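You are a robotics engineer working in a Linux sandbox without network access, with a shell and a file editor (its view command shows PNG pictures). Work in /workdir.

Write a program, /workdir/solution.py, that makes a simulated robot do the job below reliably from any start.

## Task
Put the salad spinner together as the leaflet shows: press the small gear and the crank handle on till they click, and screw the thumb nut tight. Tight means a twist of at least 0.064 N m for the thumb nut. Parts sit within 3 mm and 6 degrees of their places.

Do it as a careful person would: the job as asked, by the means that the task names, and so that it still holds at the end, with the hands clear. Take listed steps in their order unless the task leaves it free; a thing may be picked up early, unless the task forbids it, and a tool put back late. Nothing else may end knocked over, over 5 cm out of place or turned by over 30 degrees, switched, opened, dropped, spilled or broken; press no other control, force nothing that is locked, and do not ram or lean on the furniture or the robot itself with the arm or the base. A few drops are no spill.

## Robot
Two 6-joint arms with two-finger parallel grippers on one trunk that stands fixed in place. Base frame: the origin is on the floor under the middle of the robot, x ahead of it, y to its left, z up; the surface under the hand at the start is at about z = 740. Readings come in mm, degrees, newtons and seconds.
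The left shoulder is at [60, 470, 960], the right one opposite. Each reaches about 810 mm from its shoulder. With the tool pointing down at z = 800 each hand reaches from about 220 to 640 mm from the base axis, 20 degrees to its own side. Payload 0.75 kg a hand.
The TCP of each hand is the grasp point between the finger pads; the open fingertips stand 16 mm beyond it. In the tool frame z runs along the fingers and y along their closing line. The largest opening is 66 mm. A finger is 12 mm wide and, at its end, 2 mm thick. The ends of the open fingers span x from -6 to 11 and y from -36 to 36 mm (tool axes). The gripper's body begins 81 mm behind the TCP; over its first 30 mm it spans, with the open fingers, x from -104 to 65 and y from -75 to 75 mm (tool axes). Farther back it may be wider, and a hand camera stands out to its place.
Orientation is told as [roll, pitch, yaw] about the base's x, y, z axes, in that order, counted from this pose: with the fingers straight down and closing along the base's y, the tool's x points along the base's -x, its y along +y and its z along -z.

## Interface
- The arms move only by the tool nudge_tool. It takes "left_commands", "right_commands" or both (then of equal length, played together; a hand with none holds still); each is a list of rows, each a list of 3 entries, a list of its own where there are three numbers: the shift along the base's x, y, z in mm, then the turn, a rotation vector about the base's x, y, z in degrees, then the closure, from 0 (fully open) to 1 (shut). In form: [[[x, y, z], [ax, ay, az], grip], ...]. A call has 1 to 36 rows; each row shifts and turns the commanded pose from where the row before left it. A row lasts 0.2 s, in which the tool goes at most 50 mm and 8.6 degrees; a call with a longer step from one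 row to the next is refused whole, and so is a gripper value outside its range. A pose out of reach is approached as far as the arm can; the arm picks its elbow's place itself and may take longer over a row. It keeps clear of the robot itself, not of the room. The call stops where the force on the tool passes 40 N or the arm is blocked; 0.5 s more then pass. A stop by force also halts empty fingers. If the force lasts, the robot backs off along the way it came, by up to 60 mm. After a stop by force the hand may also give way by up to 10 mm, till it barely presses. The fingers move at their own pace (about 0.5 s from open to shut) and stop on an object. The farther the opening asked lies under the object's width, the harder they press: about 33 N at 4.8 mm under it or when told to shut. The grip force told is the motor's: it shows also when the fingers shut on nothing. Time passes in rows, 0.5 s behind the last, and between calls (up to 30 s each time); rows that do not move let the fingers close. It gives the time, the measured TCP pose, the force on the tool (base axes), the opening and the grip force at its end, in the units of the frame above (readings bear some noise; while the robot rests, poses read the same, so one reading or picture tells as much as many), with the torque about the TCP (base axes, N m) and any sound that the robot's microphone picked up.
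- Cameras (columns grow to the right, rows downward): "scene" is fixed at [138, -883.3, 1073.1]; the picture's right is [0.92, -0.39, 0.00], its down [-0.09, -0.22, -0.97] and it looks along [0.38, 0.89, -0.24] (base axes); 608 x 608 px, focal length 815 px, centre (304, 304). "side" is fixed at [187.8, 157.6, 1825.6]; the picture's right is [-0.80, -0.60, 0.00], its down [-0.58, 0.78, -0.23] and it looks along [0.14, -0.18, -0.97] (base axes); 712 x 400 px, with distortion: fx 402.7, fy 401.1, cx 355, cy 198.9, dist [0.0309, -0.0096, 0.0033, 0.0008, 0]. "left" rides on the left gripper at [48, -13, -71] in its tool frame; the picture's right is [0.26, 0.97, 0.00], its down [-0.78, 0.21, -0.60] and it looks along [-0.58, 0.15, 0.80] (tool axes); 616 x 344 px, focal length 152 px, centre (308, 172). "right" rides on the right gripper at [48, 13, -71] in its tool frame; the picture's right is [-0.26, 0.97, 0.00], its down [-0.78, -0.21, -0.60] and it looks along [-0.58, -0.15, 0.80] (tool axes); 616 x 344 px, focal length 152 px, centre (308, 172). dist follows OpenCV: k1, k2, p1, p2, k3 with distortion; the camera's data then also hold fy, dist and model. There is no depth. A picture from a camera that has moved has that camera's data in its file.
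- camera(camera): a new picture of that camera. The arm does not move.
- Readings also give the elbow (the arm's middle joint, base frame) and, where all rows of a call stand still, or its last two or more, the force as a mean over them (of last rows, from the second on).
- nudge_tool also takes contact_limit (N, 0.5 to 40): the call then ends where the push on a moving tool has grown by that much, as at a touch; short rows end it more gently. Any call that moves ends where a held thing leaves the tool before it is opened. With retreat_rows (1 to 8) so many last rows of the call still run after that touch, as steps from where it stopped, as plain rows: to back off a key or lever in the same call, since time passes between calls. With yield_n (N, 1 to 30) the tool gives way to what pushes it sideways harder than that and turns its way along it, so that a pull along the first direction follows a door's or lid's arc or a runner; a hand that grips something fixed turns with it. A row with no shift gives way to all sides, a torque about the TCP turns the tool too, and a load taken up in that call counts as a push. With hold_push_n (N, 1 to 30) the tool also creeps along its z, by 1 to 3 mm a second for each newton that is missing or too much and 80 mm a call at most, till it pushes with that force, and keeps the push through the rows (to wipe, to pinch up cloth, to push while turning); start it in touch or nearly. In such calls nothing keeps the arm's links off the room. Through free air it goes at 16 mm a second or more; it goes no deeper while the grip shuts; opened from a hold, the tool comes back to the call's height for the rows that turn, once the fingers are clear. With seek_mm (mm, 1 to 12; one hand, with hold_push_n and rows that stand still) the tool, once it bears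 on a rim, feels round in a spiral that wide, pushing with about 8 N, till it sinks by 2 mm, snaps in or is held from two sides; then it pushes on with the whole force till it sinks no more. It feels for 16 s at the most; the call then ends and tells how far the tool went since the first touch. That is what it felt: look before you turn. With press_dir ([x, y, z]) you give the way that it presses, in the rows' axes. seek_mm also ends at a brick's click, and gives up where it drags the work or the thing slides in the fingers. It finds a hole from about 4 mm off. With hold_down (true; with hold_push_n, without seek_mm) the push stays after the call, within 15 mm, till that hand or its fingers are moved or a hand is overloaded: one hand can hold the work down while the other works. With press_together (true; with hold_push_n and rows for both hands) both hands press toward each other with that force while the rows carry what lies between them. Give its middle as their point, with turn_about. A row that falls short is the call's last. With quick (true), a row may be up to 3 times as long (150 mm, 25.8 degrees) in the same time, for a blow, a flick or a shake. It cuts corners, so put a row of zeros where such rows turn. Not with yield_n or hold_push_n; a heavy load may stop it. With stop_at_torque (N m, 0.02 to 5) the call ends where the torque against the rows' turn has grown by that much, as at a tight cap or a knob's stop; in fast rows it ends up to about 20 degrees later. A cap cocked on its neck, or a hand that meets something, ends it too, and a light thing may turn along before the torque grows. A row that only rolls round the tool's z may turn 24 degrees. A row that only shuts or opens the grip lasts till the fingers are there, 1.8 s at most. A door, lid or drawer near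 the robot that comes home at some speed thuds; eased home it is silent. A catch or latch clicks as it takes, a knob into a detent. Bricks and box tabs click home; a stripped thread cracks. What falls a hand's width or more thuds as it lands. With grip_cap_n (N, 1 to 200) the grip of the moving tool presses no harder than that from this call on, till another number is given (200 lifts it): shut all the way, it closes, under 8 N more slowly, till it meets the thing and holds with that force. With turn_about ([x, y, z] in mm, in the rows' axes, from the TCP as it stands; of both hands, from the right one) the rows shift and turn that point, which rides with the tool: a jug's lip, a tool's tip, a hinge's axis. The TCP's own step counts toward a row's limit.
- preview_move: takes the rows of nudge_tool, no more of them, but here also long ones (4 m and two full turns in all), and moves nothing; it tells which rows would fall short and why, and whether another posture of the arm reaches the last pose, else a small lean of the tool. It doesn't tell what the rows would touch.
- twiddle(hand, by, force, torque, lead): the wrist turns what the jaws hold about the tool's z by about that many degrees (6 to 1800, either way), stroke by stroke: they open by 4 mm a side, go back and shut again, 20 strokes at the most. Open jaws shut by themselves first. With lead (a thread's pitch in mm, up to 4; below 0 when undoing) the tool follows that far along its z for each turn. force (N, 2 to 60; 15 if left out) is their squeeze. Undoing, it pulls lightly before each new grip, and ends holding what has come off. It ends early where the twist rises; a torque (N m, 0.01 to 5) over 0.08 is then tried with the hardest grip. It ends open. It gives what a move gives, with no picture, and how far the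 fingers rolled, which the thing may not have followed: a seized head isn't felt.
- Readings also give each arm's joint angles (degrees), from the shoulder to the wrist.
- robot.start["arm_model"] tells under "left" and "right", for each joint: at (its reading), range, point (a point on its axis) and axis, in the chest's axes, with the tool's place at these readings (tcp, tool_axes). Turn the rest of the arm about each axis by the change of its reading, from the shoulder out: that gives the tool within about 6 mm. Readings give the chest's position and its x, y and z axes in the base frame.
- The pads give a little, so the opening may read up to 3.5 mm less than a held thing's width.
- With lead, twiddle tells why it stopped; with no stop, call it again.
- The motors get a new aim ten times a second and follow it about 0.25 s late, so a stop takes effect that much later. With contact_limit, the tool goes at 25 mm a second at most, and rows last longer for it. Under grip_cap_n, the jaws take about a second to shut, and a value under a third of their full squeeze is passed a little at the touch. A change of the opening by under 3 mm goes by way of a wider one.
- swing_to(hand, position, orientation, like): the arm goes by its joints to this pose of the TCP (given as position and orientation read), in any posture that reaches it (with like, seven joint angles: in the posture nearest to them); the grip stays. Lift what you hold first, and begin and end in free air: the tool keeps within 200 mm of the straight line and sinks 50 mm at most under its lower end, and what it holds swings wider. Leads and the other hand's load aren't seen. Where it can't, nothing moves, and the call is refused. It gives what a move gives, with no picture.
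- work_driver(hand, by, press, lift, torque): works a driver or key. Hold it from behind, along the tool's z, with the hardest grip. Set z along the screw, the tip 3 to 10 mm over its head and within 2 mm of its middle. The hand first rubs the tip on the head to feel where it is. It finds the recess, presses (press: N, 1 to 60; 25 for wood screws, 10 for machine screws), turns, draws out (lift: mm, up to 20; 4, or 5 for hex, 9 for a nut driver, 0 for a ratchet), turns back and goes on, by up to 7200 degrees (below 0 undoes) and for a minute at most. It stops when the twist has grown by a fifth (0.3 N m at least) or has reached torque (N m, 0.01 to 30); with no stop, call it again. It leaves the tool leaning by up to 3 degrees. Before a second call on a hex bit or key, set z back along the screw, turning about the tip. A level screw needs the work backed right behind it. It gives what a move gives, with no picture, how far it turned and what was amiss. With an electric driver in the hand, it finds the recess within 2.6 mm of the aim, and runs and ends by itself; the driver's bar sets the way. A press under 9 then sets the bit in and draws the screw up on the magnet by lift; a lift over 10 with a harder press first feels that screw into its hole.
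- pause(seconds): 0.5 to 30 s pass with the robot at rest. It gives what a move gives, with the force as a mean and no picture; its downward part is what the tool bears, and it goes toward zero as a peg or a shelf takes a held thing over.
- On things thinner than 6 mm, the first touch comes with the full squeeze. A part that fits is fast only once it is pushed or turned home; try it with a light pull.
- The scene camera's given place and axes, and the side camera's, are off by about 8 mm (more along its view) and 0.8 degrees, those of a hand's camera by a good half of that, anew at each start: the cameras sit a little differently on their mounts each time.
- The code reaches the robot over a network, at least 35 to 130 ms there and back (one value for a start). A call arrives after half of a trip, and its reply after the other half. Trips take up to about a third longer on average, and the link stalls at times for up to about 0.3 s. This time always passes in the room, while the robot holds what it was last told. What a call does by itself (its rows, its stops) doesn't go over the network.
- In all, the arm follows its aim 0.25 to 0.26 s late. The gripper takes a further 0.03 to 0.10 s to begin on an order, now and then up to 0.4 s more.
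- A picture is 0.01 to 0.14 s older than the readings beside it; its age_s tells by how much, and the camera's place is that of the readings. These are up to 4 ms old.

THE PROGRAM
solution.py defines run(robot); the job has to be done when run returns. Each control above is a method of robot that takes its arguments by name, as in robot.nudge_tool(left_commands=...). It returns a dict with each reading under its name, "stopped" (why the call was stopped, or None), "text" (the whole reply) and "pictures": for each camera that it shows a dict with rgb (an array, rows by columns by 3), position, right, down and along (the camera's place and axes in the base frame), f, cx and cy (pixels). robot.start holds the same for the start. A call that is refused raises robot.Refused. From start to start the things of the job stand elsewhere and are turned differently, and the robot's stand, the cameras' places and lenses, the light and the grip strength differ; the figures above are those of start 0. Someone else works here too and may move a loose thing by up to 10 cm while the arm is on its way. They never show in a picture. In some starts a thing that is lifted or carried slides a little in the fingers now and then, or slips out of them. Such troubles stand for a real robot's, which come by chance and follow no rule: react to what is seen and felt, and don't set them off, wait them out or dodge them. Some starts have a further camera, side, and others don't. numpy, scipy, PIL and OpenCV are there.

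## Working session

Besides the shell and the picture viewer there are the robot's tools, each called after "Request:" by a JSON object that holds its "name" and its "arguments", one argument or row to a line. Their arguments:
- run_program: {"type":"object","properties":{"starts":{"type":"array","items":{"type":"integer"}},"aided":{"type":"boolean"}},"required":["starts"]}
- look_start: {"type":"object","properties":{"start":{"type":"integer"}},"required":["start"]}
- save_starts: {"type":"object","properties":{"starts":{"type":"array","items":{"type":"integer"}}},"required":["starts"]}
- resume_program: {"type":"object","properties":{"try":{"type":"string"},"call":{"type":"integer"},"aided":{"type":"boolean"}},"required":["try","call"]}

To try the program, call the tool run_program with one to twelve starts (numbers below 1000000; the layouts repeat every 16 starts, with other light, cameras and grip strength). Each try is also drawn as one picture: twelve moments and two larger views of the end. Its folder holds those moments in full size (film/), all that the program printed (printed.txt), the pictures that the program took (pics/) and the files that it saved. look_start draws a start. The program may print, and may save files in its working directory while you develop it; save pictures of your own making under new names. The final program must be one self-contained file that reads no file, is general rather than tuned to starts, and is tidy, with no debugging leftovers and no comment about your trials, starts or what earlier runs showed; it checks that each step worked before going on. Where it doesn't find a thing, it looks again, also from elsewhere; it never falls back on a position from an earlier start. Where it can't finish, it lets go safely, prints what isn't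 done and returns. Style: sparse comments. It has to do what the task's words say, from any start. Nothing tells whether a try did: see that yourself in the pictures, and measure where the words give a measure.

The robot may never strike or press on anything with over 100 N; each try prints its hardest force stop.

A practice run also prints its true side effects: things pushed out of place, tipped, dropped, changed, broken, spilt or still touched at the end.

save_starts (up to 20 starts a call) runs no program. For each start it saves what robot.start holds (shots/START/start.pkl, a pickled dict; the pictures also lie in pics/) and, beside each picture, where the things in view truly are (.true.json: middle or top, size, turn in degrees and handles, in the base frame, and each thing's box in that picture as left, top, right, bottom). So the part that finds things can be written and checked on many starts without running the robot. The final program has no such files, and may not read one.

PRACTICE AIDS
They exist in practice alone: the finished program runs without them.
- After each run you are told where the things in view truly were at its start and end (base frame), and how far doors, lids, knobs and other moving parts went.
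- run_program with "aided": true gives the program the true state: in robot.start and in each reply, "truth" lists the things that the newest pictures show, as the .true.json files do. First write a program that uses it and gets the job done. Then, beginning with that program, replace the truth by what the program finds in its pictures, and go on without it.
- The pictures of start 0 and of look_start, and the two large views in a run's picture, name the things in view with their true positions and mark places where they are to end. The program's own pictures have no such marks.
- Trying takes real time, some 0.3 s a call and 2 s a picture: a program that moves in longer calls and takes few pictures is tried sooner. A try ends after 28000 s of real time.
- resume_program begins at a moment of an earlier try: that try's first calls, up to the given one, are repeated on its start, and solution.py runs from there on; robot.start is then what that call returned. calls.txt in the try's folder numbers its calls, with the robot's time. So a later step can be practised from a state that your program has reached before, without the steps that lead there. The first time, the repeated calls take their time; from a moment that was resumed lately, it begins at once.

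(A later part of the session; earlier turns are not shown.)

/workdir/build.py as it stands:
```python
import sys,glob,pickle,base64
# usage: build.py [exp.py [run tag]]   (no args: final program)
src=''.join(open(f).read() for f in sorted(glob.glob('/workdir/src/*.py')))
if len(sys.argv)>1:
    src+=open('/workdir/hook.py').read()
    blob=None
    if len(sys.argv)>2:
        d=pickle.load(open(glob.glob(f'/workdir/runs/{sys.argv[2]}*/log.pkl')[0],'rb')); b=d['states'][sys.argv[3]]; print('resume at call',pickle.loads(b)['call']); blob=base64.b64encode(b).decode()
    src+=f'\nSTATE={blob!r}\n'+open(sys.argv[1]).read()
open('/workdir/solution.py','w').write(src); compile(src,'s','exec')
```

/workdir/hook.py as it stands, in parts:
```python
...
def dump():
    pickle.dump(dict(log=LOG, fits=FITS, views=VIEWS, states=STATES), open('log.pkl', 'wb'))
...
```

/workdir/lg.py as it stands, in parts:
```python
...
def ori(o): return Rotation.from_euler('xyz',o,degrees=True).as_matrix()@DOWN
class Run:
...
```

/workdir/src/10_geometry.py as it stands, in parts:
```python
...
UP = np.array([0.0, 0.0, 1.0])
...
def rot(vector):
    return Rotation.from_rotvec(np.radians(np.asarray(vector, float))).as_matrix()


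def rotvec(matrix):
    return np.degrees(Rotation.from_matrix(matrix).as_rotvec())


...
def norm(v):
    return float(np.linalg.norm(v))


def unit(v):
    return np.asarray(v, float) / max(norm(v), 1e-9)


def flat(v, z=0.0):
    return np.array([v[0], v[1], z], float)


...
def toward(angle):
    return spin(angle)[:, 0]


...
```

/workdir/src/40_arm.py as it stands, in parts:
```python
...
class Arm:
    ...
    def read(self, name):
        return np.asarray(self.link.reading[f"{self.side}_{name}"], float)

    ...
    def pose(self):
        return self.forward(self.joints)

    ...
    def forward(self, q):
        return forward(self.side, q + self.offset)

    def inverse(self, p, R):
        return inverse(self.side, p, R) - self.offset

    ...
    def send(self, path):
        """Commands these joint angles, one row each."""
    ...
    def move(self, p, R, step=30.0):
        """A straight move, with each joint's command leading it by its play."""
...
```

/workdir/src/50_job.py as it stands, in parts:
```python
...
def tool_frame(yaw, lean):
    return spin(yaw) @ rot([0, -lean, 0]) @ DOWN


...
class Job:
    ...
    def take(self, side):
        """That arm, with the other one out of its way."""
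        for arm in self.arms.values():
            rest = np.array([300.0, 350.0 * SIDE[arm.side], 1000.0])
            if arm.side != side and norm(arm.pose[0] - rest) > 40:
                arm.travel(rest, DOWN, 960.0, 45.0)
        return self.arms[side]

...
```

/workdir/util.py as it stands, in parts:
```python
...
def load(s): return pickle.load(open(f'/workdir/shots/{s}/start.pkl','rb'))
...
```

```bash
cd /workdir && cat > t13.py <<'E'
from lg import *
r=Run('012'); st=load(4)
h='right'
p=np.array(st[h+'_position'],float); R=ori(st[h+'_orientation'])
Q=[];C=[];J=[]
for n,k,rep in r.log:
    rows=k.get(h+'_commands')
    if not rows: continue
    for d,w,g in rows: p=p+d; R=rot(w)@R
    C.append(inverse(h,p,R)); Q.append(inverse(h,np.array(rep[h+'_position']),ori(rep[h+'_orientation']))); J.append(rep[h+'_joint angles'])
C,Q=np.array(C),np.array(Q)
for i in range(24,75):
    print(i,'dc',C[i]-C[i-1],'dq',Q[i]-Q[i-1],'lead',C[i]-Q[i])
E
python3 t13.py
```

```text
24 dc [-0.98 -8.16  5.26 -0.36 -6.78  1.35] dq [-1.08 -6.34  5.07 -0.23 -6.62  1.1 ] lead [ 0.26 -1.2  -0.38 -0.51  0.18  0.74]
25 dc [ -0.71  12.99 -19.14   0.37   7.63  -1.13] dq [ -0.57  11.16 -17.79   0.2    7.03  -0.64] lead [ 0.12  0.63 -1.73 -0.33  0.79  0.26]
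26 dc [-0.1   0.67  2.09 -0.28 -2.65 -0.17] dq [-0.13  0.81  1.   -0.06 -2.21 -0.31] lead [ 0.15  0.49 -0.64 -0.55  0.35  0.39]
27 dc [ 0.06  0.23  0.65 -0.01 -0.78  0.33] dq [ 0.02  0.17  0.65 -0.   -0.82  0.02] lead [ 0.2   0.55 -0.64 -0.55  0.4   0.7 ]
28 dc [ 0.04  0.29  0.31  0.   -0.49  0.11] dq [ 0.05  0.19  0.47 -0.3  -0.65  0.66] lead [ 0.19  0.66 -0.81 -0.25  0.56  0.15]
29 dc [ 0.02 -0.19 -0.09  0.19 -0.04 -0.27] dq [-0.03  0.06 -0.06  0.39  0.1  -0.58] lead [ 0.24  0.41 -0.84 -0.45  0.42  0.46]
30 dc [ 0.01 -0.13 -0.09 -0.32 -0.08  0.24] dq [-0.02 -0.11  0.17 -0.31 -0.26  0.01] lead [ 0.27  0.39 -1.09 -0.46  0.59  0.69]
31 dc [ 0.01 -0.13 -0.03  0.44  0.02 -0.28] dq [ 0.    0.1  -0.16  0.31  0.26 -0.02] lead [ 0.27  0.15 -0.96 -0.33  0.35  0.43]
32 dc [ 0.01  0.64  0.39 -0.27 -0.48  0.04] dq [-0.01  0.32  0.07 -0.11 -0.39  0.04] lead [ 0.28  0.48 -0.64 -0.49  0.26  0.44]
33 dc [ 0.    0.14  0.23  0.25 -0.32  0.01] dq [ 0.03  0.13  0.12 -0.   -0.25  0.03] lead [ 0.26  0.5  -0.54 -0.24  0.18  0.41]
34 dc [ 0.01  0.15  0.22 -0.05 -0.3   0.03] dq [-0.03  0.14  0.06  0.   -0.2  -0.03] lead [ 0.3   0.51 -0.38 -0.3   0.08  0.47]
35 dc [ 0.    0.15  0.22  0.1  -0.25 -0.01] dq [ 0.02  0.    0.75  0.09 -0.55  0.09] lead [ 0.27  0.65 -0.91 -0.28  0.38  0.38]
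36 dc [-11.32  -8.97   1.49  -0.21  12.89   0.64] dq [-11.53  -6.63   1.11  -0.2   12.82   0.53] lead [ 0.48 -1.69 -0.52 -0.29  0.45  0.48]
37 dc [-0.52  8.06 -9.43  0.34  3.78 -0.73] dq [-0.33  5.72 -8.48  0.31  3.56 -0.38] lead [ 0.28  0.66 -1.48 -0.26  0.67  0.13]
38 dc [-0.16  1.03  1.63 -0.4  -2.54 -0.24] dq [ 0.03  1.24  0.5  -0.3  -2.04 -0.33] lead [ 0.1   0.45 -0.34 -0.36  0.17  0.22]
39 dc [-0.18  0.12  0.88  0.29 -1.    0.3 ] dq [-0.22  0.27  0.73  0.1  -0.7   0.17] lead [ 0.13  0.3  -0.2  -0.16 -0.13  0.35]
40 dc [ 0.06  0.06  0.52 -0.02 -0.88 -0.28] dq [-0.06  0.04  0.42  0.1  -0.85  0.02] lead [ 0.25  0.32 -0.09 -0.28 -0.16  0.05]
41 dc [ 0.01 -0.19 -0.1   0.27  0.45 -0.01] dq [ 0.02  0.02  0.19  0.   -0.01  0.02] lead [ 0.24  0.11 -0.38 -0.01  0.3   0.03]
42 dc [ 0.01 -0.15 -0.03  0.1  -0.48  0.  ] dq [-0.03  0.06 -0.1   0.41 -0.25 -0.11] lead [ 0.28 -0.1  -0.31 -0.31  0.07  0.15]
43 dc [ 0.   -0.11 -0.05 -0.42  0.57  0.12] dq [ 0.   -0.07  0.14  0.    0.12  0.  ] lead [ 0.28 -0.14 -0.5  -0.73  0.52  0.27]
44 dc [ 0.   -0.1  -0.01 -0.22 -0.4   0.05] dq [ 0.04  0.03  0.   -0.41  0.07  0.12] lead [ 0.23 -0.27 -0.51 -0.55  0.05  0.19]
45 dc [ 0.01  0.7   0.7   0.27 -0.55 -0.03] dq [ 0.01  0.04  1.04  0.   -1.08  0.11] lead [ 0.23  0.39 -0.85 -0.28  0.58  0.05]
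46 dc [ 0.01  0.12  0.27  0.04 -0.84  0.  ] dq [-0.01  0.16  0.02  0.1  -0.48 -0.04] lead [ 0.26  0.35 -0.6  -0.34  0.23  0.1 ]
47 dc [ 0.    0.13  0.26 -0.04 -0.44  0.01] dq [ 0.04  0.33 -0.06  0.   -0.17  0.04] lead [ 0.23  0.15 -0.29 -0.37 -0.05  0.07]
48 dc [ 0.01  0.13  0.25 -0.28 -0.34  0.03] dq [-0.04 -0.02  0.25 -0.31 -0.53  0.03] lead [ 0.27  0.3  -0.29 -0.35  0.15  0.06]
49 dc [ 1.31 -6.94  0.81  0.37  4.87 -3.8 ] dq [ 1.14 -5.4   1.11  0.55  4.11 -3.96] lead [ 0.45 -1.25 -0.59 -0.52  0.9   0.23]
50 dc [  3.45   8.72 -11.57  -0.66   4.66   3.82] dq [  3.65   6.84 -10.37  -0.64   4.4    3.64] lead [ 0.26  0.63 -1.79 -0.54  1.16  0.41]
51 dc [-0.48  0.21  2.88  0.4  -2.97  0.09] dq [-0.35  0.26  2.04 -0.   -2.4  -0.04] lead [ 0.13  0.59 -0.96 -0.14  0.58  0.54]
52 dc [ 0.47  0.28  0.5   0.2  -0.98  0.11] dq [ 0.07  0.41 -0.06  0.4  -0.36  0.12] lead [ 0.52  0.45 -0.4  -0.35 -0.04  0.53]
53 dc [ 0.09  0.01  0.96 -0.4  -1.17 -0.04] dq [ 0.34 -0.03  1.02 -0.41 -1.39  0.4 ] lead [ 0.28  0.49 -0.46 -0.34  0.18  0.08]
54 dc [-0.03 -0.19 -0.1  -0.48  0.48  0.27] dq [ 0.02  0.2  -0.18  0.    0.18 -0.19] lead [ 0.23  0.1  -0.38 -0.83  0.48  0.53]
55 dc [-0.02 -0.11 -0.09 -0.52  0.09  0.07] dq [-0.   -0.08  0.2  -0.81  0.09  0.03] lead [ 0.21  0.07 -0.66 -0.54  0.49  0.58]
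56 dc [-0.02 -0.11 -0.03  0.49 -0.55 -0.23] dq [ 0.02 -0.04  0.05  0.2  -0.01  0.09] lead [ 0.17  0.   -0.74 -0.25 -0.05  0.25]
57 dc [-0.01 -0.09 -0.01  0.   -0.24  0.02] dq [-0.04  0.06 -0.11  0.1  -0.15 -0.05] lead [ 0.2  -0.15 -0.64 -0.35 -0.15  0.32]
58 dc [-0.01  0.74  0.59  0.03 -0.4   0.01] dq [ 0.04 -0.    0.59 -0.   -0.99 -0.05] lead [ 0.15  0.59 -0.63 -0.32  0.44  0.38]
59 dc [-0.    0.1   0.29 -0.2  -0.12  0.01] dq [-0.03  0.54  0.    0.    0.26 -0.03] lead [ 0.17  0.16 -0.35 -0.52  0.06  0.43]
60 dc [-0.01  0.11  0.28  0.02 -0.62 -0.  ] dq [-0.01  0.01  0.38 -0.   -0.7   0.  ] lead [ 0.17  0.25 -0.45 -0.5   0.14  0.42]
61 dc [-0.01  0.11  0.27  0.04 -0.41 -0.01] dq [ 0.02  0.11 -0.03 -0.   -0.08  0.02] lead [ 0.14  0.26 -0.15 -0.46 -0.19  0.39]
62 dc [ -0.4  -18.27  24.26   1.35 -23.13  -2.23] dq [ -0.46 -16.54  23.95   1.45 -22.8   -2.53] lead [ 0.2  -1.47  0.16 -0.56 -0.51  0.68]
63 dc [  2.3   18.31 -28.44  -0.89  11.84   2.29] dq [  2.06  15.85 -25.65  -0.77   9.89   2.41] lead [ 0.44  0.99 -2.63 -0.68  1.44  0.57]
64 dc [-0.07  1.23  0.01  0.07 -1.38 -0.31] dq [ 0.06  1.89 -1.44 -0.04  0.05  0.17] lead [ 0.32  0.33 -1.19 -0.57  0.01  0.09]
65 dc [-0.24 -2.37  2.46  0.15 -1.68 -0.27] dq [-0.04 -0.57  2.04  0.04 -2.16 -0.54] lead [ 0.11 -1.46 -0.76 -0.46  0.49  0.37]
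66 dc [ 0.    2.29  0.31  0.01 -0.16  0.45] dq [ 0.03  0.48 -0.09  0.04  0.01  0.21] lead [ 0.09  0.34 -0.36 -0.49  0.32  0.61]
67 dc [ 0.03 -0.19 -0.1  -0.37  0.45  0.08] dq [-0.06  0.17  0.14 -0.51  0.49  0.45] lead [ 0.18 -0.02 -0.61 -0.36  0.28  0.24]
68 dc [ 0.01 -0.11 -0.05  0.7  -1.   -0.4 ] dq [-0.01 -0.02  0.22  0.67 -1.41 -0.69] lead [ 0.2  -0.11 -0.88 -0.33  0.69  0.53]
69 dc [ 0.01 -0.1   0.01 -0.31  0.82  0.24] dq [ 0.01  0.02 -0.   -0.2   0.58  0.39] lead [ 0.2  -0.23 -0.87 -0.43  0.92  0.38]
70 dc [ 0.01 -0.08  0.01  0.25 -0.46 -0.03] dq [-0.02  0.04 -0.12  0.31  0.27 -0.06] lead [ 0.23 -0.35 -0.75 -0.49  0.18  0.41]
71 dc [ 0.    0.8   0.67 -0.38 -0.68  0.08] dq [-0.   -0.    1.07 -0.19 -1.37 -0.02] lead [ 0.23  0.46 -1.15 -0.68  0.87  0.5 ]
72 dc [ 0.    0.13  0.25  0.03 -0.68 -0.02] dq [-0.01  0.58 -0.15  0.   -0.23 -0.01] lead [ 0.24  0.01 -0.75 -0.66  0.42  0.49]
73 dc [-0.    0.13  0.24  0.04 -0.56 -0.02] dq [ 0.02 -0.07  0.2  -0.01 -0.53  0.02] lead [ 0.22  0.21 -0.71 -0.62  0.39  0.45]
74 dc [ 0.    0.13  0.23 -0.02 -0.25  0.01] dq [-0.02 -0.01  0.71  0.01 -0.7  -0.02] lead [ 0.24  0.35 -1.19 -0.64  0.84  0.48]
```

```bash
cd /workdir && cat >> t13.py <<'E'
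J=np.array(J)
print(J[30],Q[30])
import matplotlib
E
sed -i 's/^for i in range(24,75):/for i in range(0):/; s/^import matplotlib//' t13.py; cat >> t13.py <<'E'
for i in range(26,100):
    Jq=J[i][[0,1,3,4,5,6]]
    print(i,'C',C[i][1:],'J',Jq[1:],'dC',(C[i]-C[i-1])[1:],'dJ',(J[i]-J[i-1])[[1,3,4,5,6]])
E
python3 t13.py
```

```text
[57.4 41.6  0.  63.3 -0.2 67.  -0.1] [57.4  41.43 63.45 -0.2  66.92 -0.02]
26 C [41.62 61.58 -0.53 68.9   0.27] J [41.3 62.   0.  68.7 -0.1] dC [ 0.67  2.09 -0.28 -2.65 -0.17] dJ [ 0.8  1.  -0.1 -2.2 -0.2]
27 C [41.85 62.23 -0.54 68.12  0.6 ] J [41.5 62.7  0.  67.8 -0.1] dC [ 0.23  0.65 -0.01 -0.78  0.33] dJ [ 0.2  0.7  0.  -0.9  0. ]
28 C [42.14 62.54 -0.54 67.63  0.71] J [41.6 63.2 -0.2 67.2  0.4] dC [ 0.29  0.31  0.   -0.49  0.11] dJ [ 0.1  0.5 -0.2 -0.6  0.5]
29 C [41.96 62.44 -0.35 67.59  0.44] J [41.6 63.2  0.1 67.2 -0.1] dC [-0.19 -0.09  0.19 -0.04 -0.27] dJ [ 0.   0.   0.3  0.  -0.5]
30 C [41.82 62.36 -0.66 67.51  0.68] J [41.6 63.3 -0.2 67.  -0.1] dC [-0.13 -0.09 -0.32 -0.08  0.24] dJ [ 0.   0.1 -0.3 -0.2  0. ]
31 C [41.69 62.32 -0.22 67.53  0.39] J [41.6 63.2  0.1 67.2 -0.1] dC [-0.13 -0.03  0.44  0.02 -0.28] dJ [ 0.  -0.1  0.3  0.2  0. ]
32 C [42.33 62.71 -0.49 67.05  0.43] J [42.  63.2  0.  66.9  0. ] dC [ 0.64  0.39 -0.27 -0.48  0.04] dJ [ 0.4  0.  -0.1 -0.3  0.1]
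33 C [42.47 62.94 -0.24 66.73  0.44] J [42.1 63.4  0.  66.5  0. ] dC [ 0.14  0.23  0.25 -0.32  0.01] dJ [ 0.1  0.2  0.  -0.4  0. ]
34 C [42.62 63.16 -0.3  66.42  0.47] J [42.2 63.5  0.  66.3  0. ] dC [ 0.15  0.22 -0.05 -0.3   0.03] dJ [ 0.1  0.1  0.  -0.2  0. ]
35 C [42.77 63.38 -0.19 66.17  0.47] J [42.3 64.   0.1 66.   0.1] dC [ 0.15  0.22  0.1  -0.25 -0.01] dJ [ 0.1  0.5  0.1 -0.3  0.1]
36 C [33.8  64.87 -0.4  79.06  1.1 ] J [35.6 65.2 -0.1 78.7  0.6] dC [-8.97  1.49 -0.21 12.89  0.64] dJ [-6.7  1.2 -0.2 12.7  0.5]
37 C [41.86 55.44 -0.06 82.85  0.38] J [41.3 56.9  0.2 82.2  0.2] dC [ 8.06 -9.43  0.34  3.78 -0.73] dJ [ 5.7 -8.3  0.3  3.5 -0.4]
38 C [42.89 57.07 -0.46 80.3   0.13] J [42.6 57.3 -0.1 80.2 -0.1] dC [ 1.03  1.63 -0.4  -2.54 -0.24] dJ [ 1.3  0.4 -0.3 -2.  -0.3]
39 C [43.01 57.95 -0.16 79.3   0.44] J [42.8 58.   0.  79.5  0. ] dC [ 0.12  0.88  0.29 -1.    0.3 ] dJ [ 0.2  0.7  0.1 -0.7  0.1]
40 C [43.07 58.47 -0.18 78.42  0.15] J [42.9 58.4  0.1 78.6  0. ] dC [ 0.06  0.52 -0.02 -0.88 -0.28] dJ [ 0.1  0.4  0.1 -0.9  0. ]
41 C [42.88 58.37  0.09 78.87  0.15] J [42.9 58.6  0.1 78.6  0. ] dC [-0.19 -0.1   0.27  0.45 -0.01] dJ [0.  0.2 0.  0.  0. ]
42 C [42.73 58.34  0.2  78.39  0.15] J [42.9 58.6  0.5 78.3  0. ] dC [-0.15 -0.03  0.1  -0.48  0.  ] dJ [ 0.   0.   0.4 -0.3  0. ]
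43 C [42.63 58.29 -0.22 78.96  0.27] J [42.9 58.7  0.5 78.5  0. ] dC [-0.11 -0.05 -0.42  0.57  0.12] dJ [0.  0.1 0.  0.2 0. ]
44 C [42.53 58.29 -0.44 78.56  0.32] J [42.9 58.6  0.1 78.6  0.1] dC [-0.1  -0.01 -0.22 -0.4   0.05] dJ [ 0.  -0.1 -0.4  0.1  0.1]
45 C [43.23 58.98 -0.17 78.01  0.29] J [42.9 59.8  0.1 77.4  0.1] dC [ 0.7   0.7   0.27 -0.55 -0.03] dJ [ 0.   1.2  0.  -1.2  0. ]
46 C [43.35 59.25 -0.13 77.18  0.3 ] J [43.1 59.8  0.2 76.9  0.1] dC [ 0.12  0.27  0.04 -0.84  0.  ] dJ [ 0.2  0.   0.1 -0.5  0. ]
47 C [43.47 59.51 -0.17 76.73  0.3 ] J [43.4 59.8  0.2 76.7  0.1] dC [ 0.13  0.26 -0.04 -0.44  0.01] dJ [ 0.3  0.   0.  -0.2  0. ]
48 C [43.6  59.76 -0.45 76.4   0.33] J [43.4 60.  -0.1 76.2  0.2] dC [ 0.13  0.25 -0.28 -0.34  0.03] dJ [ 0.   0.2 -0.3 -0.5  0.1]
49 C [36.66 60.57 -0.08 81.26 -3.47] J [38.1 61.   0.5 80.4 -3.8] dC [-6.94  0.81  0.37  4.87 -3.8 ] dJ [-5.3  1.   0.6  4.2 -4. ]
50 C [45.38 49.   -0.74 85.92  0.35] J [44.9 50.7 -0.2 84.8 -0.1] dC [  8.72 -11.57  -0.66   4.66   3.82] dJ [  6.8 -10.3  -0.7   4.4   3.7]
51 C [45.59 51.88 -0.34 82.95  0.44] J [45.2 52.6 -0.2 82.4 -0.1] dC [ 0.21  2.88  0.4  -2.97  0.09] dJ [ 0.3  1.9  0.  -2.4  0. ]
52 C [45.87 52.38 -0.14 81.97  0.55] J [45.5 52.8  0.2 81.9  0. ] dC [ 0.28  0.5   0.2  -0.98  0.11] dJ [ 0.3  0.2  0.4 -0.5  0.1]
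53 C [45.88 53.34 -0.55 80.79  0.51] J [45.6 53.6 -0.2 80.7  0.4] dC [ 0.01  0.96 -0.4  -1.17 -0.04] dJ [ 0.1  0.8 -0.4 -1.2  0.4]
54 C [45.69 53.24 -1.03 81.27  0.77] J [45.6 53.6 -0.2 80.7  0.3] dC [-0.19 -0.1  -0.48  0.48  0.27] dJ [ 0.   0.   0.   0.  -0.1]
55 C [45.58 53.15 -1.55 81.37  0.84] J [45.7 53.6 -1.  81.   0.3] dC [-0.11 -0.09 -0.52  0.09  0.07] dJ [ 0.1  0.  -0.8  0.3  0. ]
56 C [45.47 53.13 -1.06 80.82  0.61] J [45.7 53.6 -0.8 81.   0.3] dC [-0.11 -0.03  0.49 -0.55 -0.23] dJ [0.  0.  0.2 0.  0. ]
57 C [45.38 53.12 -1.06 80.57  0.63] J [45.7 53.6 -0.8 80.8  0.3] dC [-0.09 -0.01  0.   -0.24  0.02] dJ [ 0.   0.   0.  -0.2  0. ]
58 C [46.12 53.71 -1.03 80.17  0.64] J [45.7 54.1 -0.8 79.8  0.3] dC [ 0.74  0.59  0.03 -0.4   0.01] dJ [ 0.   0.5  0.  -1.   0. ]
59 C [46.22 54.   -1.23 80.06  0.65] J [46.2 54.3 -0.8 80.   0.3] dC [ 0.1   0.29 -0.2  -0.12  0.01] dJ [0.5 0.2 0.  0.2 0. ]
60 C [46.33 54.28 -1.21 79.44  0.64] J [46.2 54.6 -0.8 79.4  0.3] dC [ 0.11  0.28  0.02 -0.62 -0.  ] dJ [ 0.   0.3  0.  -0.6  0. ]
61 C [46.44 54.55 -1.18 79.03  0.63] J [46.3 54.6 -0.8 79.2  0.3] dC [ 0.11  0.27  0.04 -0.41 -0.01] dJ [ 0.1  0.   0.  -0.2  0. ]
62 C [28.17 78.81  0.17 55.91 -1.6 ] J [29.8 78.6  0.7 56.5 -2.3] dC [-18.27  24.26   1.35 -23.13  -2.23] dJ [-16.5  24.    1.5 -22.7  -2.6]
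63 C [46.48 50.37 -0.71 67.74  0.7 ] J [45.7 52.8 -0.1 66.4  0.1] dC [ 18.31 -28.44  -0.89  11.84   2.29] dJ [ 15.9 -25.8  -0.8   9.9   2.4]
64 C [47.71 50.37 -0.65 66.37  0.38] J [47.5 51.4 -0.1 66.3  0.2] dC [ 1.23  0.01  0.07 -1.38 -0.31] dJ [ 1.8 -1.4  0.  -0.1  0.1]
65 C [45.34 52.83 -0.49 64.68  0.12] J [47.  53.3 -0.1 64.4 -0.2] dC [-2.37  2.46  0.15 -1.68 -0.27] dJ [-0.5  1.9  0.  -1.9 -0.4]
66 C [47.63 53.14 -0.48 64.52  0.57] J [47.4 53.4  0.  64.2  0. ] dC [ 2.29  0.31  0.01 -0.16  0.45] dJ [ 0.4  0.1  0.1 -0.2  0.2]
67 C [47.44 53.04 -0.85 64.97  0.65] J [47.6 53.4 -0.5 64.8  0.4] dC [-0.19 -0.1  -0.37  0.45  0.08] dJ [ 0.2  0.  -0.5  0.6  0.4]
68 C [47.33 53.   -0.15 63.97  0.25] J [47.6 53.6  0.2 63.5 -0.3] dC [-0.11 -0.05  0.7  -1.   -0.4 ] dJ [ 0.   0.2  0.7 -1.3 -0.7]
69 C [47.23 53.01 -0.46 64.78  0.48] J [47.6 53.6  0.  64.   0.1] dC [-0.1   0.01 -0.31  0.82  0.24] dJ [ 0.   0.  -0.2  0.5  0.4]
70 C [47.15 53.01 -0.21 64.32  0.45] J [47.6 53.6  0.3 64.2  0. ] dC [-0.08  0.01  0.25 -0.46 -0.03] dJ [ 0.   0.   0.3  0.2 -0.1]
71 C [47.96 53.68 -0.59 63.64  0.53] J [47.6 54.7  0.  62.8  0. ] dC [ 0.8   0.67 -0.38 -0.68  0.08] dJ [ 0.   1.1 -0.3 -1.4  0. ]
72 C [48.08 53.93 -0.57 62.96  0.51] J [48.2 54.6  0.  62.6  0. ] dC [ 0.13  0.25  0.03 -0.68 -0.02] dJ [ 0.6 -0.1  0.  -0.2  0. ]
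73 C [48.22 54.17 -0.53 62.4   0.49] J [48.2 54.6  0.  62.1  0. ] dC [ 0.13  0.24  0.04 -0.56 -0.02] dJ [ 0.   0.   0.  -0.5  0. ]
74 C [48.35 54.4  -0.55 62.16  0.5 ] J [48.2 55.3  0.  61.5  0. ] dC [ 0.13  0.23 -0.02 -0.25  0.01] dJ [ 0.   0.7  0.  -0.6  0. ]
75 C [30.8  69.68 -0.68 77.87  4.99] J [31.5 70.6 -0.4 77.3  4.4] dC [-17.55  15.28  -0.13  15.71   4.5 ] dJ [-16.7  15.3  -0.4  15.8   4.4]
76 C [49.46 41.86 -0.06 88.69  0.26] J [48.6 44.   0.2 87.6  0.2] dC [ 18.65 -27.82   0.62  10.83  -4.74] dJ [ 17.1 -26.6   0.6  10.3  -4.2]
77 C [47.02 45.61 -0.47 85.54 -0.01] J [48.6 46.3 -0.1 85.2 -0.3] dC [-2.44  3.75 -0.41 -3.16 -0.27] dJ [ 0.   2.3 -0.3 -2.4 -0.5]
78 C [47.13 46.8  -0.18 84.45  0.47] J [48.4 47.2  0.2 84.2  0.1] dC [ 0.11  1.18  0.29 -1.08  0.49] dJ [-0.2  0.9  0.3 -1.   0.4]
79 C [48.98 47.7  -0.56 83.74  0.17] J [48.7 47.9  0.  83.7  0. ] dC [ 1.85  0.9  -0.38 -0.72 -0.31] dJ [ 0.3  0.7 -0.2 -0.5 -0.1]
80 C [48.79 47.6  -0.62 83.6   0.19] J [48.9 48.1  0.  83.6 -0.2] dC [-0.19 -0.1  -0.06 -0.14  0.03] dJ [ 0.2  0.2  0.  -0.1 -0.2]
81 C [48.67 47.59 -0.62 83.23  0.18] J [48.9 48.  -0.2 83.3 -0.1] dC [-0.12 -0.02  0.   -0.37 -0.01] dJ [ 0.  -0.1 -0.2 -0.3  0.1]
82 C [49.39 47.98 -0.47 82.87  0.19] J [49.2 48.5 -0.1 82.6 -0.1] dC [ 0.72  0.39  0.15 -0.36  0.01] dJ [ 0.3  0.5  0.1 -0.7  0. ]
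83 C [49.47 48.3  -1.05 82.46  0.32] J [49.2 48.6 -0.6 82.2  0. ] dC [ 0.09  0.32 -0.58 -0.41  0.13] dJ [ 0.   0.1 -0.5 -0.4  0.1]
84 C [49.56 48.61 -1.04 82.38  0.31] J [49.2 49.8 -0.6 81.6  0.1] dC [ 0.09  0.31  0.01 -0.08 -0.01] dJ [ 0.   1.2  0.  -0.6  0.1]
85 C [49.66 48.91 -1.03 81.46  0.32] J [49.7 49.3 -0.7 81.7  0.2] dC [ 0.1   0.31  0.01 -0.92  0.01] dJ [ 0.5 -0.5 -0.1  0.1  0.1]
86 C [36.69 63.45 -4.4  57.47 10.36] J [37.7 64.7 -3.8 57.1  9.8] dC [-12.96  14.54  -3.37 -23.99  10.04] dJ [-12.   15.4  -3.1 -24.6   9.6]
87 C [50.88 41.8  -0.2  66.99  0.35] J [50.2 43.8  0.2 65.9 -0.1] dC [ 14.19 -21.65   4.21   9.52 -10.02] dJ [ 12.5 -20.9   4.    8.8  -9.9]
88 C [48.46 45.84 -0.63 63.82  0.63] J [50.4 45.2  0.  64.3  0.1] dC [-2.42  4.04 -0.44 -3.17  0.28] dJ [ 0.2  1.4 -0.2 -1.6  0.2]
89 C [48.13 47.96 -0.71 62.14  0.39] J [49.9 48.3  0.  62.1 -0.3] dC [-0.33  2.11 -0.08 -1.68 -0.24] dJ [-0.5  3.1  0.  -2.2 -0.4]
90 C [50.6  46.86 -0.69 61.88  0.85] J [50.2 48.4 -0.2 61.3  0.6] dC [ 2.47 -1.1   0.02 -0.26  0.46] dJ [ 0.3  0.1 -0.2 -0.8  0.9]
91 C [50.4  46.91 -1.27 61.84  1.02] J [50.3 48.4 -1.  61.2  0.8] dC [-0.19  0.06 -0.58 -0.04  0.16] dJ [ 0.1  0.  -0.8 -0.1  0.2]
92 C [50.69 48.08 -0.96 61.34  0.78] J [50.5 48.7 -0.3 60.7  0.1] dC [ 0.29  1.17  0.3  -0.5  -0.23] dJ [ 0.2  0.3  0.7 -0.5 -0.7]
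93 C [50.79 48.36 -1.7  61.07  1.23] J [50.8 48.7 -1.3 60.6  0.9] dC [ 0.11  0.28 -0.73 -0.27  0.45] dJ [ 0.3  0.  -1.  -0.1  0.8]
94 C [50.9  48.64 -1.1  60.57  0.86] J [50.8 49.6 -0.9 60.   0.9] dC [ 0.11  0.28  0.6  -0.5  -0.37] dJ [ 0.   0.9  0.4 -0.6  0. ]
95 C [51.02 48.9  -1.16 59.66  0.91] J [50.8 50.  -0.8 58.8  0.3] dC [ 0.12  0.26 -0.06 -0.91  0.05] dJ [ 0.   0.4  0.1 -1.2 -0.6]
96 C [40.16 52.21 -0.17 85.12  1.06] J [40.8 54.6  0.  83.5  0.9] dC [-10.86   3.31   0.99  25.46   0.15] dJ [-10.    4.6   0.8  24.7   0.6]
97 C [52.72 35.3  -0.21 92.56 -0.05] J [51.4 38.7  0.1 90.5  0. ] dC [ 12.55 -16.91  -0.03   7.44  -1.11] dJ [ 10.6 -15.9   0.1   7.   -0.9]
98 C [50.36 38.97 -0.36 89.09 -0.2 ] J [51.4 40.1  0.1 88.5 -0.4] dC [-2.36  3.67 -0.15 -3.48 -0.15] dJ [ 0.   1.4  0.  -2.  -0.4]
99 C [50.1  40.98 -0.46 87.44  0.28] J [51.3 41.6  0.1 87.3 -0.1] dC [-0.26  2.01 -0.11 -1.65  0.48] dJ [-0.1  1.5  0.  -1.2  0.3]
```

```bash
cd /workdir && cat > x4.py <<'E'
def run(robot):
    j=Job(robot); a=j.take('right')
    p=flat(a.shoulder+toward(50)*520,880); R=tool_frame(50,0)
    a.move(p+UP*30,R); a.move(p,R)
    for k,d,n in ((4,-.1,1),(3,.1,1),(0,.04,1),(2,.1,1),(1,.05,1),(4,.1,4),(2,.1,4),(5,.1,1)):
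        q=a.joints+a.lead; p0,R0=a.pose; e=np.eye(6)[k]
        J0=a.read('joint angles')[[0,1,3,4,5,6]]
        way=forward('right',q+e*.01*np.sign(d))[0]-forward('right',q)[0]; lever=norm(way)*100; way=unit(way)
        print('joint',k,'step',d,'rows',n,'lever %.1f'%lever); out=[]
        for i in range(24):
            a.send([q+e*d*(i+(m+1)/n) for m in range(n)])
            dp=a.pose[0]-p0; out.append((dp@way/max(lever,.01),norm(dp-way*(dp@way)),(a.read('joint angles')[[0,1,3,4,5,6]]-J0)[k]))
        for row in np.array(out).T: print('  ',' '.join('%.2f'%x for x in row))
    dump()
E
python3 build.py x4.py
```

```text
(no output)
```

Request:
{"name": "run_program", "arguments": {
  "starts": [4]
}}

```text
start 4: the program ran to its end; ended at 195 s after 195 calls; force stops 0; side effects: none; picture: runs/013_start4/film.png
truly, at the start (base frame, mm): spinner bowl middle [420.0, -29.0, 783.0], turned 83.0 degrees; spinner basket middle [429.0, 288.0, 776.0], turned -89.0 degrees; drive disc middle [584.0, 187.0, 766.0], turned -89.0 degrees; spinner lid middle [552.0, -310.0, 771.0], turned -90.0 degrees; crank wheel middle [372.0, -429.0, 762.0], turned 149.0 degrees; small gear middle [306.0, -170.0, 747.0], turned -55.0 degrees; thumb nut middle [422.0, -301.0, 751.0], turned -22.0 degrees; crank handle middle [334.0, -263.0, 759.0], turned -91.0 degrees; black parts tray middle [490.0, -355.0, 746.0], turned -90.0 degrees; grey parts tray middle [505.0, 240.0, 746.0], turned -89.0 degrees; green napkin middle [497.0, -686.0, 758.0]
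truly, at the end (base frame, mm): spinner bowl middle [398.0, -106.0, 783.0], turned 84.0 degrees; spinner basket middle [429.0, 288.0, 776.0], turned -89.0 degrees; drive disc middle [584.0, 187.0, 766.0], turned -89.0 degrees; spinner lid middle [552.0, -310.0, 771.0], turned -90.0 degrees; crank wheel middle [372.0, -429.0, 762.0], turned 149.0 degrees; small gear middle [306.0, -170.0, 747.0], turned -55.0 degrees; thumb nut middle [422.0, -301.0, 751.0], turned -22.0 degrees; crank handle middle [334.0, -263.0, 759.0], turned -91.0 degrees; black parts tray middle [490.0, -355.0, 746.0], turned -90.0 degrees; grey parts tray middle [505.0, 240.0, 746.0], turned -89.0 degrees; spinner leaflet middle [810.0, -54.0, 873.0], turned -86.0 degrees
0.50 0.50 1.20 1.20 1.20 1.20 1.20 1.20 1.50 1.50 1.70 1.70 1.70 1.70 1.70 2.40
joint 0 step 0.04 rows 1 lever 9.2
   0.00 0.00 0.00 0.00 0.01 0.02 0.09 0.09 0.09 0.23 0.47 0.47 0.48 0.48 0.48 0.59 0.59 0.60 0.60 0.61 0.69 0.69 0.70 0.71
   0.00 0.00 0.00 0.30 0.23 0.28 0.24 0.24 0.28 0.24 0.41 0.54 0.61 0.61 0.61 0.57 0.57 0.63 0.66 0.58 0.69 0.69 0.75 1.17
   0.00 0.00 0.00 0.00 0.00 0.00 0.00 0.10 0.10 0.20 0.50 0.50 0.50 0.50 0.50 0.60 0.70 0.70 0.70 0.70 0.80 0.80 0.80 0.80
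joint 2 step 0.1 rows 1 lever 7.1
   0.01 0.02 0.21 0.33 0.35 0.35 0.54 0.58 0.75 0.76 1.10 1.14 1.18 1.18 1.24 1.26 1.52 1.55 1.56 1.82 2.00 2.18 2.20 2.20
   0.09 0.08 0.55 0.92 1.00 0.91 0.83 0.86 1.05 0.99 1.13 1.20 1.06 0.77 0.80 0.82 0.73 0.75 0.82 1.03 0.99 1.08 1.10 1.10
   0.00 0.00 0.20 0.50 0.50 0.50 0.70 0.70 0.90 0.90 1.20 1.30 1.30 1.30 1.40 1.40 1.70 1.70 1.70 2.00 2.20 2.40 2.40 2.40
joint 1 step 0.05 rows 1 lever 9.2
   0.00 0.11 0.12 0.14 0.14 0.15 0.15 0.16 0.29 0.29 0.29 0.29 0.29 0.31 0.33 0.34 0.34 0.35 0.36 0.38 0.65 0.65 0.66 0.67
   0.14 0.89 1.01 1.13 1.20 1.32 1.32 1.44 2.09 2.15 2.15 2.15 1.79 2.26 2.30 2.28 2.35 2.34 2.33 2.29 3.23 3.15 2.65 2.63
   0.00 0.00 0.00 0.00 0.00 0.00 0.00 0.00 0.00 0.00 0.00 0.00 0.00 0.00 0.00 0.00 0.00 0.00 0.00 0.00 0.30 0.30 0.30 0.40
joint 4 step 0.1 rows 4 lever 3.5
   0.04 0.08 0.12 0.60 0.77 1.17 1.20 1.20 1.36 1.40 1.89 2.19 2.29 2.31 2.46 2.54 3.11 3.23 3.23 3.44 3.46 3.61 3.78 3.78
   0.52 0.81 0.90 0.99 1.71 3.37 3.47 3.47 3.99 4.00 5.17 4.91 4.82 4.83 5.35 5.37 6.04 5.86 5.76 5.78 5.69 6.11 5.84 5.74
   0.00 0.00 0.00 0.40 0.40 0.40 0.40 0.40 0.40 0.40 0.50 0.80 0.90 1.00 1.00 1.00 1.30 1.40 1.40 1.60 1.70 1.70 1.80 1.90
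joint 2 step 0.1 rows 4 lever 7.0
   0.28 0.44 0.56 0.55 0.65 0.83 0.88 1.11 1.09 1.31 1.30 1.30 1.30 1.33 1.31 1.43 1.56 1.81 1.83 1.84 1.93 2.25 2.27 2.31
   0.33 0.96 1.26 1.46 1.41 1.43 1.26 2.15 2.13 2.28 2.11 2.11 2.19 2.29 2.33 2.38 2.14 2.53 2.78 2.85 2.78 3.11 3.27 3.98
   0.30 0.50 0.50 0.50 0.60 0.80 0.90 1.10 1.10 1.30 1.40 1.40 1.40 1.40 1.40 1.50 1.70 1.90 1.90 2.00 2.10 2.40 2.40 2.40
joint 5 step 0.1 rows 1 lever 0.0
   0.00 0.00 0.00 0.00 0.00 0.00 0.00 0.00 0.00 0.00 0.00 0.00 0.00 0.00 0.00 0.00 0.00 0.00 0.00 0.00 0.00 0.00 0.00 0.00
   0.10 0.14 0.24 0.24 0.24 0.33 0.30 0.41 0.41 0.44 0.54 0.49 0.62 0.62 0.30 0.41 0.54 0.58 0.66 0.66 1.10 1.10 1.43 1.43
   0.00 0.00 0.40 0.40 0.40 0.40 0.40 0.80 0.80 0.80 0.80 1.10 1.10 1.10 1.20 1.50 1.50 1.50 1.50 1.70 1.80 1.80 1.80 1.80
```

```bash
cd /workdir && head -9 runs/013_start4/printed.txt
```

```text
joint 4 step -0.1 rows 1 lever 3.5
   -0.24 -0.24 -0.28 -0.29 -0.27 -0.30 -0.05 -0.05 0.37 0.42 0.42 0.83 0.79 0.79 0.79 0.79 0.97 1.20 1.18 1.17 1.17 1.17 1.75 1.75
   2.03 2.32 2.53 3.93 4.13 5.53 5.58 5.68 5.88 5.97 6.17 6.08 6.28 6.28 6.38 6.38 5.97 7.02 7.23 7.34 7.34 7.44 7.21 7.31
   -0.30 -0.30 -0.30 -0.30 -0.30 -0.30 -0.60 -0.60 -1.00 -1.10 -1.10 -1.50 -1.50 -1.50 -1.50 -1.50 -1.50 -2.00 -2.00 -2.00 -2.00 -2.00 -2.60 -2.60
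joint 3 step 0.1 rows 1 lever 3.3
   0.00 -0.02 -0.00 0.30 0.30 0.30 0.53 0.55 0.61 0.67 1.36 1.36 1.36 1.34 1.36 1.36 1.62 1.68 1.95 1.95 1.98 1.98 2.00 2.64
   0.00 0.06 0.14 1.60 1.54 1.39 1.20 1.20 1.26 1.47 1.16 1.16 1.16 1.28 1.31 1.31 1.70 1.72 2.23 2.23 2.46 2.46 2.48 2.50
   0.00 0.00 0.00 0.30 0.30 0.30 0.50 0.50 0.50 0.50 1.20 1.20 1.20 1.20 1.20 1.20 1.50 1.50 1.70 1.70 1.70 1.70 1.70 2.40
joint 0 step 0.04 rows 1 lever 9.2
```

```bash
cd /workdir && cat > t14.py <<'E'
from lg import *
def jac(h,q):
    p,R=forward(h,q); J=[]
    for e in np.eye(6):
        p1,R1=forward(h,q+e*.01); J.append(np.r_[(p1-p)/1000/np.radians(.01),rotvec(R1@R.T)/.01])
    return np.array(J)
def series(tag,h,s=4):
    r=Run(tag); st=load(s)
    p=np.array(st[h+'_position'],float); R=ori(st[h+'_orientation'])
    Q=[];C=[];T=[]
    for n,k,rep in r.log:
        rows=k.get(h+'_commands')
        if not rows: continue
        for d,w,g in rows: p=p+d; R=rot(w)@R
        q=np.array(rep[h+'_joint angles'])[[0,1,3,4,5,6]]
        C.append(inverse(h,p,R)); Q.append(q); T.append(jac(h,q)@np.r_[rep[h+'_ft_force'],rep[h+'_torque']])
    return map(np.array,(C,Q,T))
if __name__=='__main__':
    C,Q,T=series('013','right'); L=C-Q
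    for k in range(6):
        a=np.polyfit(L[3:,k],T[3:,k],1); print(k,a,'res',np.std(np.polyval(a,L[3:,k])-T[3:,k]),np.std(T[3:,k]))
    for n,k in enumerate((4,3,0,2,1,4,2,5)):
        s=slice(2+24*n,2+24*n+24)
        print('joint',k); print('  q  ',Q[s,k]-Q[s,k][0]); print('  L  ',L[s,k]); print('  tau',T[s,k])
E
python3 t14.py
```

```text
0 [ 0.02 -0.05] res 0.27079314479610844 0.2707979998363371
1 [ 0.13 -0.23] res 0.48530549676888113 0.49001354812208947
2 [ 0.16 -0.17] res 1.0157289991192788 1.025790834777571
3 [ 0.01 -0.03] res 0.10271645533181513 0.10272406983099897
4 [-0.93  0.5 ] res 0.5647131319821341 0.6511998170826688
5 [-0.01 -0.01] res 0.023647057270115613 0.023753081913353086
joint 4
  q   [ 0.   0.   0.   0.   0.   0.  -0.3 -0.3 -0.7 -0.8 -0.8 -1.2 -1.2 -1.2 -1.2 -1.2 -1.2 -1.7 -1.7 -1.7 -1.7 -1.7 -2.3 -2.3]
  L   [ 0.36  0.25  0.15  0.05 -0.05 -0.15  0.05 -0.05  0.25  0.25  0.15  0.45  0.35  0.25  0.15  0.05 -0.05  0.34  0.24  0.14  0.04 -0.06  0.44  0.34]
  tau [-0.29 -0.26  0.44  1.03  0.84  1.45  0.08  0.57 -0.4  -0.31  0.78 -0.72  0.35  0.58  0.69  1.37  1.91 -0.82 -0.87  0.16  0.23  0.61 -0.5  -0.09]
joint 3
  q   [0.  0.  0.  0.3 0.3 0.3 0.5 0.5 0.5 0.5 1.2 1.2 1.2 1.2 1.2 1.2 1.5 1.5 1.7 1.7 1.7 1.7 1.7 2.4]
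  L   [-0.32 -0.22 -0.12 -0.32 -0.22 -0.12 -0.22 -0.12 -0.02  0.07 -0.53 -0.43 -0.33 -0.23 -0.13 -0.03 -0.23 -0.13 -0.23 -0.13 -0.03  0.07  0.17 -0.43]
  tau [ 0.06 -0.04 -0.01  0.02  0.02  0.08  0.09 -0.08  0.06  0.01 -0.07  0.01 -0.15 -0.08 -0.06  0.01 -0.2  -0.12 -0.12 -0.08 -0.35 -0.11  0.12  0.13]
joint 0
  q   [0.  0.  0.  0.  0.  0.  0.  0.1 0.1 0.2 0.5 0.5 0.5 0.5 0.5 0.6 0.7 0.7 0.7 0.7 0.8 0.8 0.8 0.8]
  L   [ 0.07  0.11  0.15  0.19  0.23  0.27  0.31  0.25  0.29  0.23 -0.03  0.01  0.05  0.09  0.13  0.07  0.01  0.05  0.09  0.13  0.07  0.11  0.15  0.19]
  tau [-0.05  0.11 -0.37  0.11  0.06 -0.06 -0.01  0.02  0.09  0.01 -0.34 -0.33 -0.44 -0.16 -0.64 -0.17 -0.12 -0.23  0.05 -0.23 -0.23 -0.17  0.25  0.11]
joint 2
  q   [0.  0.  0.2 0.5 0.5 0.5 0.7 0.7 0.9 0.9 1.2 1.3 1.3 1.3 1.4 1.4 1.7 1.7 1.7 2.  2.2 2.4 2.4 2.4]
  L   [-1.01 -0.9  -1.   -1.2  -1.1  -0.99 -1.09 -0.99 -1.08 -0.98 -1.18 -1.17 -1.07 -0.97 -0.97 -0.86 -1.06 -0.96 -0.86 -1.05 -1.15 -1.25 -1.14 -1.04]
  tau [-0.1  -1.23 -2.21 -1.8  -1.18 -0.73 -2.02 -1.92 -1.72 -0.18 -1.69 -0.85 -0.75 -0.51 -1.57 -0.54 -1.84 -1.06 -1.27 -1.81 -1.61 -1.88  0.05 -0.63]
joint 1
  q   [0.  0.  0.  0.  0.  0.  0.  0.  0.  0.  0.  0.  0.  0.  0.  0.  0.  0.  0.  0.  0.3 0.3 0.3 0.4]
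  L   [-0.05 -0.    0.04  0.09  0.14  0.19  0.24  0.29  0.34  0.38  0.43  0.48  0.53  0.58  0.63  0.68  0.72  0.77  0.82  0.87  0.62  0.67  0.72  0.66]
  tau [-0.31 -1.41 -0.86  0.11 -0.3  -0.58 -0.37 -0.98 -0.46  0.16  0.04 -0.58 -0.83  0.49 -0.6   0.02 -0.46 -0.22 -0.57 -0.53  0.78 -0.36 -0.72 -0.49]
joint 4
  q   [0.  0.  0.  0.4 0.4 0.4 0.4 0.4 0.4 0.4 0.5 0.8 0.9 1.  1.  1.  1.3 1.4 1.4 1.6 1.7 1.7 1.8 1.9]
  L   [1.02 1.12 1.22 0.92 1.02 1.12 1.22 1.32 1.42 1.52 1.52 1.32 1.32 1.33 1.43 1.53 1.33 1.33 1.43 1.33 1.33 1.43 1.43 1.43]
  tau [-0.68  0.19 -0.59 -0.74 -0.66 -0.78 -0.31 -0.22 -0.99 -0.97 -0.4  -0.06 -0.32 -0.36 -1.07 -1.03 -0.04 -0.32 -0.77 -0.49  0.03 -1.18 -0.14 -0.91]
joint 2
  q   [0.  0.2 0.2 0.2 0.3 0.5 0.6 0.8 0.8 1.  1.1 1.1 1.1 1.1 1.1 1.2 1.4 1.6 1.6 1.7 1.8 2.1 2.1 2.1]
  L   [-3.09 -3.19 -3.09 -2.99 -2.98 -3.08 -3.08 -3.18 -3.07 -3.17 -3.17 -3.07 -2.96 -2.86 -2.76 -2.76 -2.85 -2.95 -2.85 -2.85 -2.84 -3.04 -2.94 -2.84]
  tau [-2.   -1.16  0.16 -0.45 -1.98 -2.32 -1.76  1.44 -1.69 -2.41 -1.57 -0.12 -1.19  0.96 -1.08 -0.33 -1.21 -0.91 -0.23 -1.85  0.29 -0.67 -0.72  0.83]
joint 5
  q   [0.  0.  0.4 0.4 0.4 0.4 0.4 0.8 0.8 0.8 0.8 1.1 1.1 1.1 1.2 1.5 1.5 1.5 1.5 1.7 1.8 1.8 1.8 1.8]
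  L   [ 0.03  0.13 -0.17 -0.07  0.03  0.13  0.23 -0.07  0.04  0.14  0.24  0.04  0.14  0.24  0.24  0.04  0.14  0.24  0.34  0.24  0.24  0.35  0.45  0.55]
  tau [-0.01  0.02  0.01 -0.01 -0.01 -0.04  0.03 -0.03 -0.02 -0.02 -0.01 -0.02 -0.02 -0.   -0.02 -0.01  0.01 -0.01  0.    0.01 -0.05 -0.   -0.04 -0.04]
```

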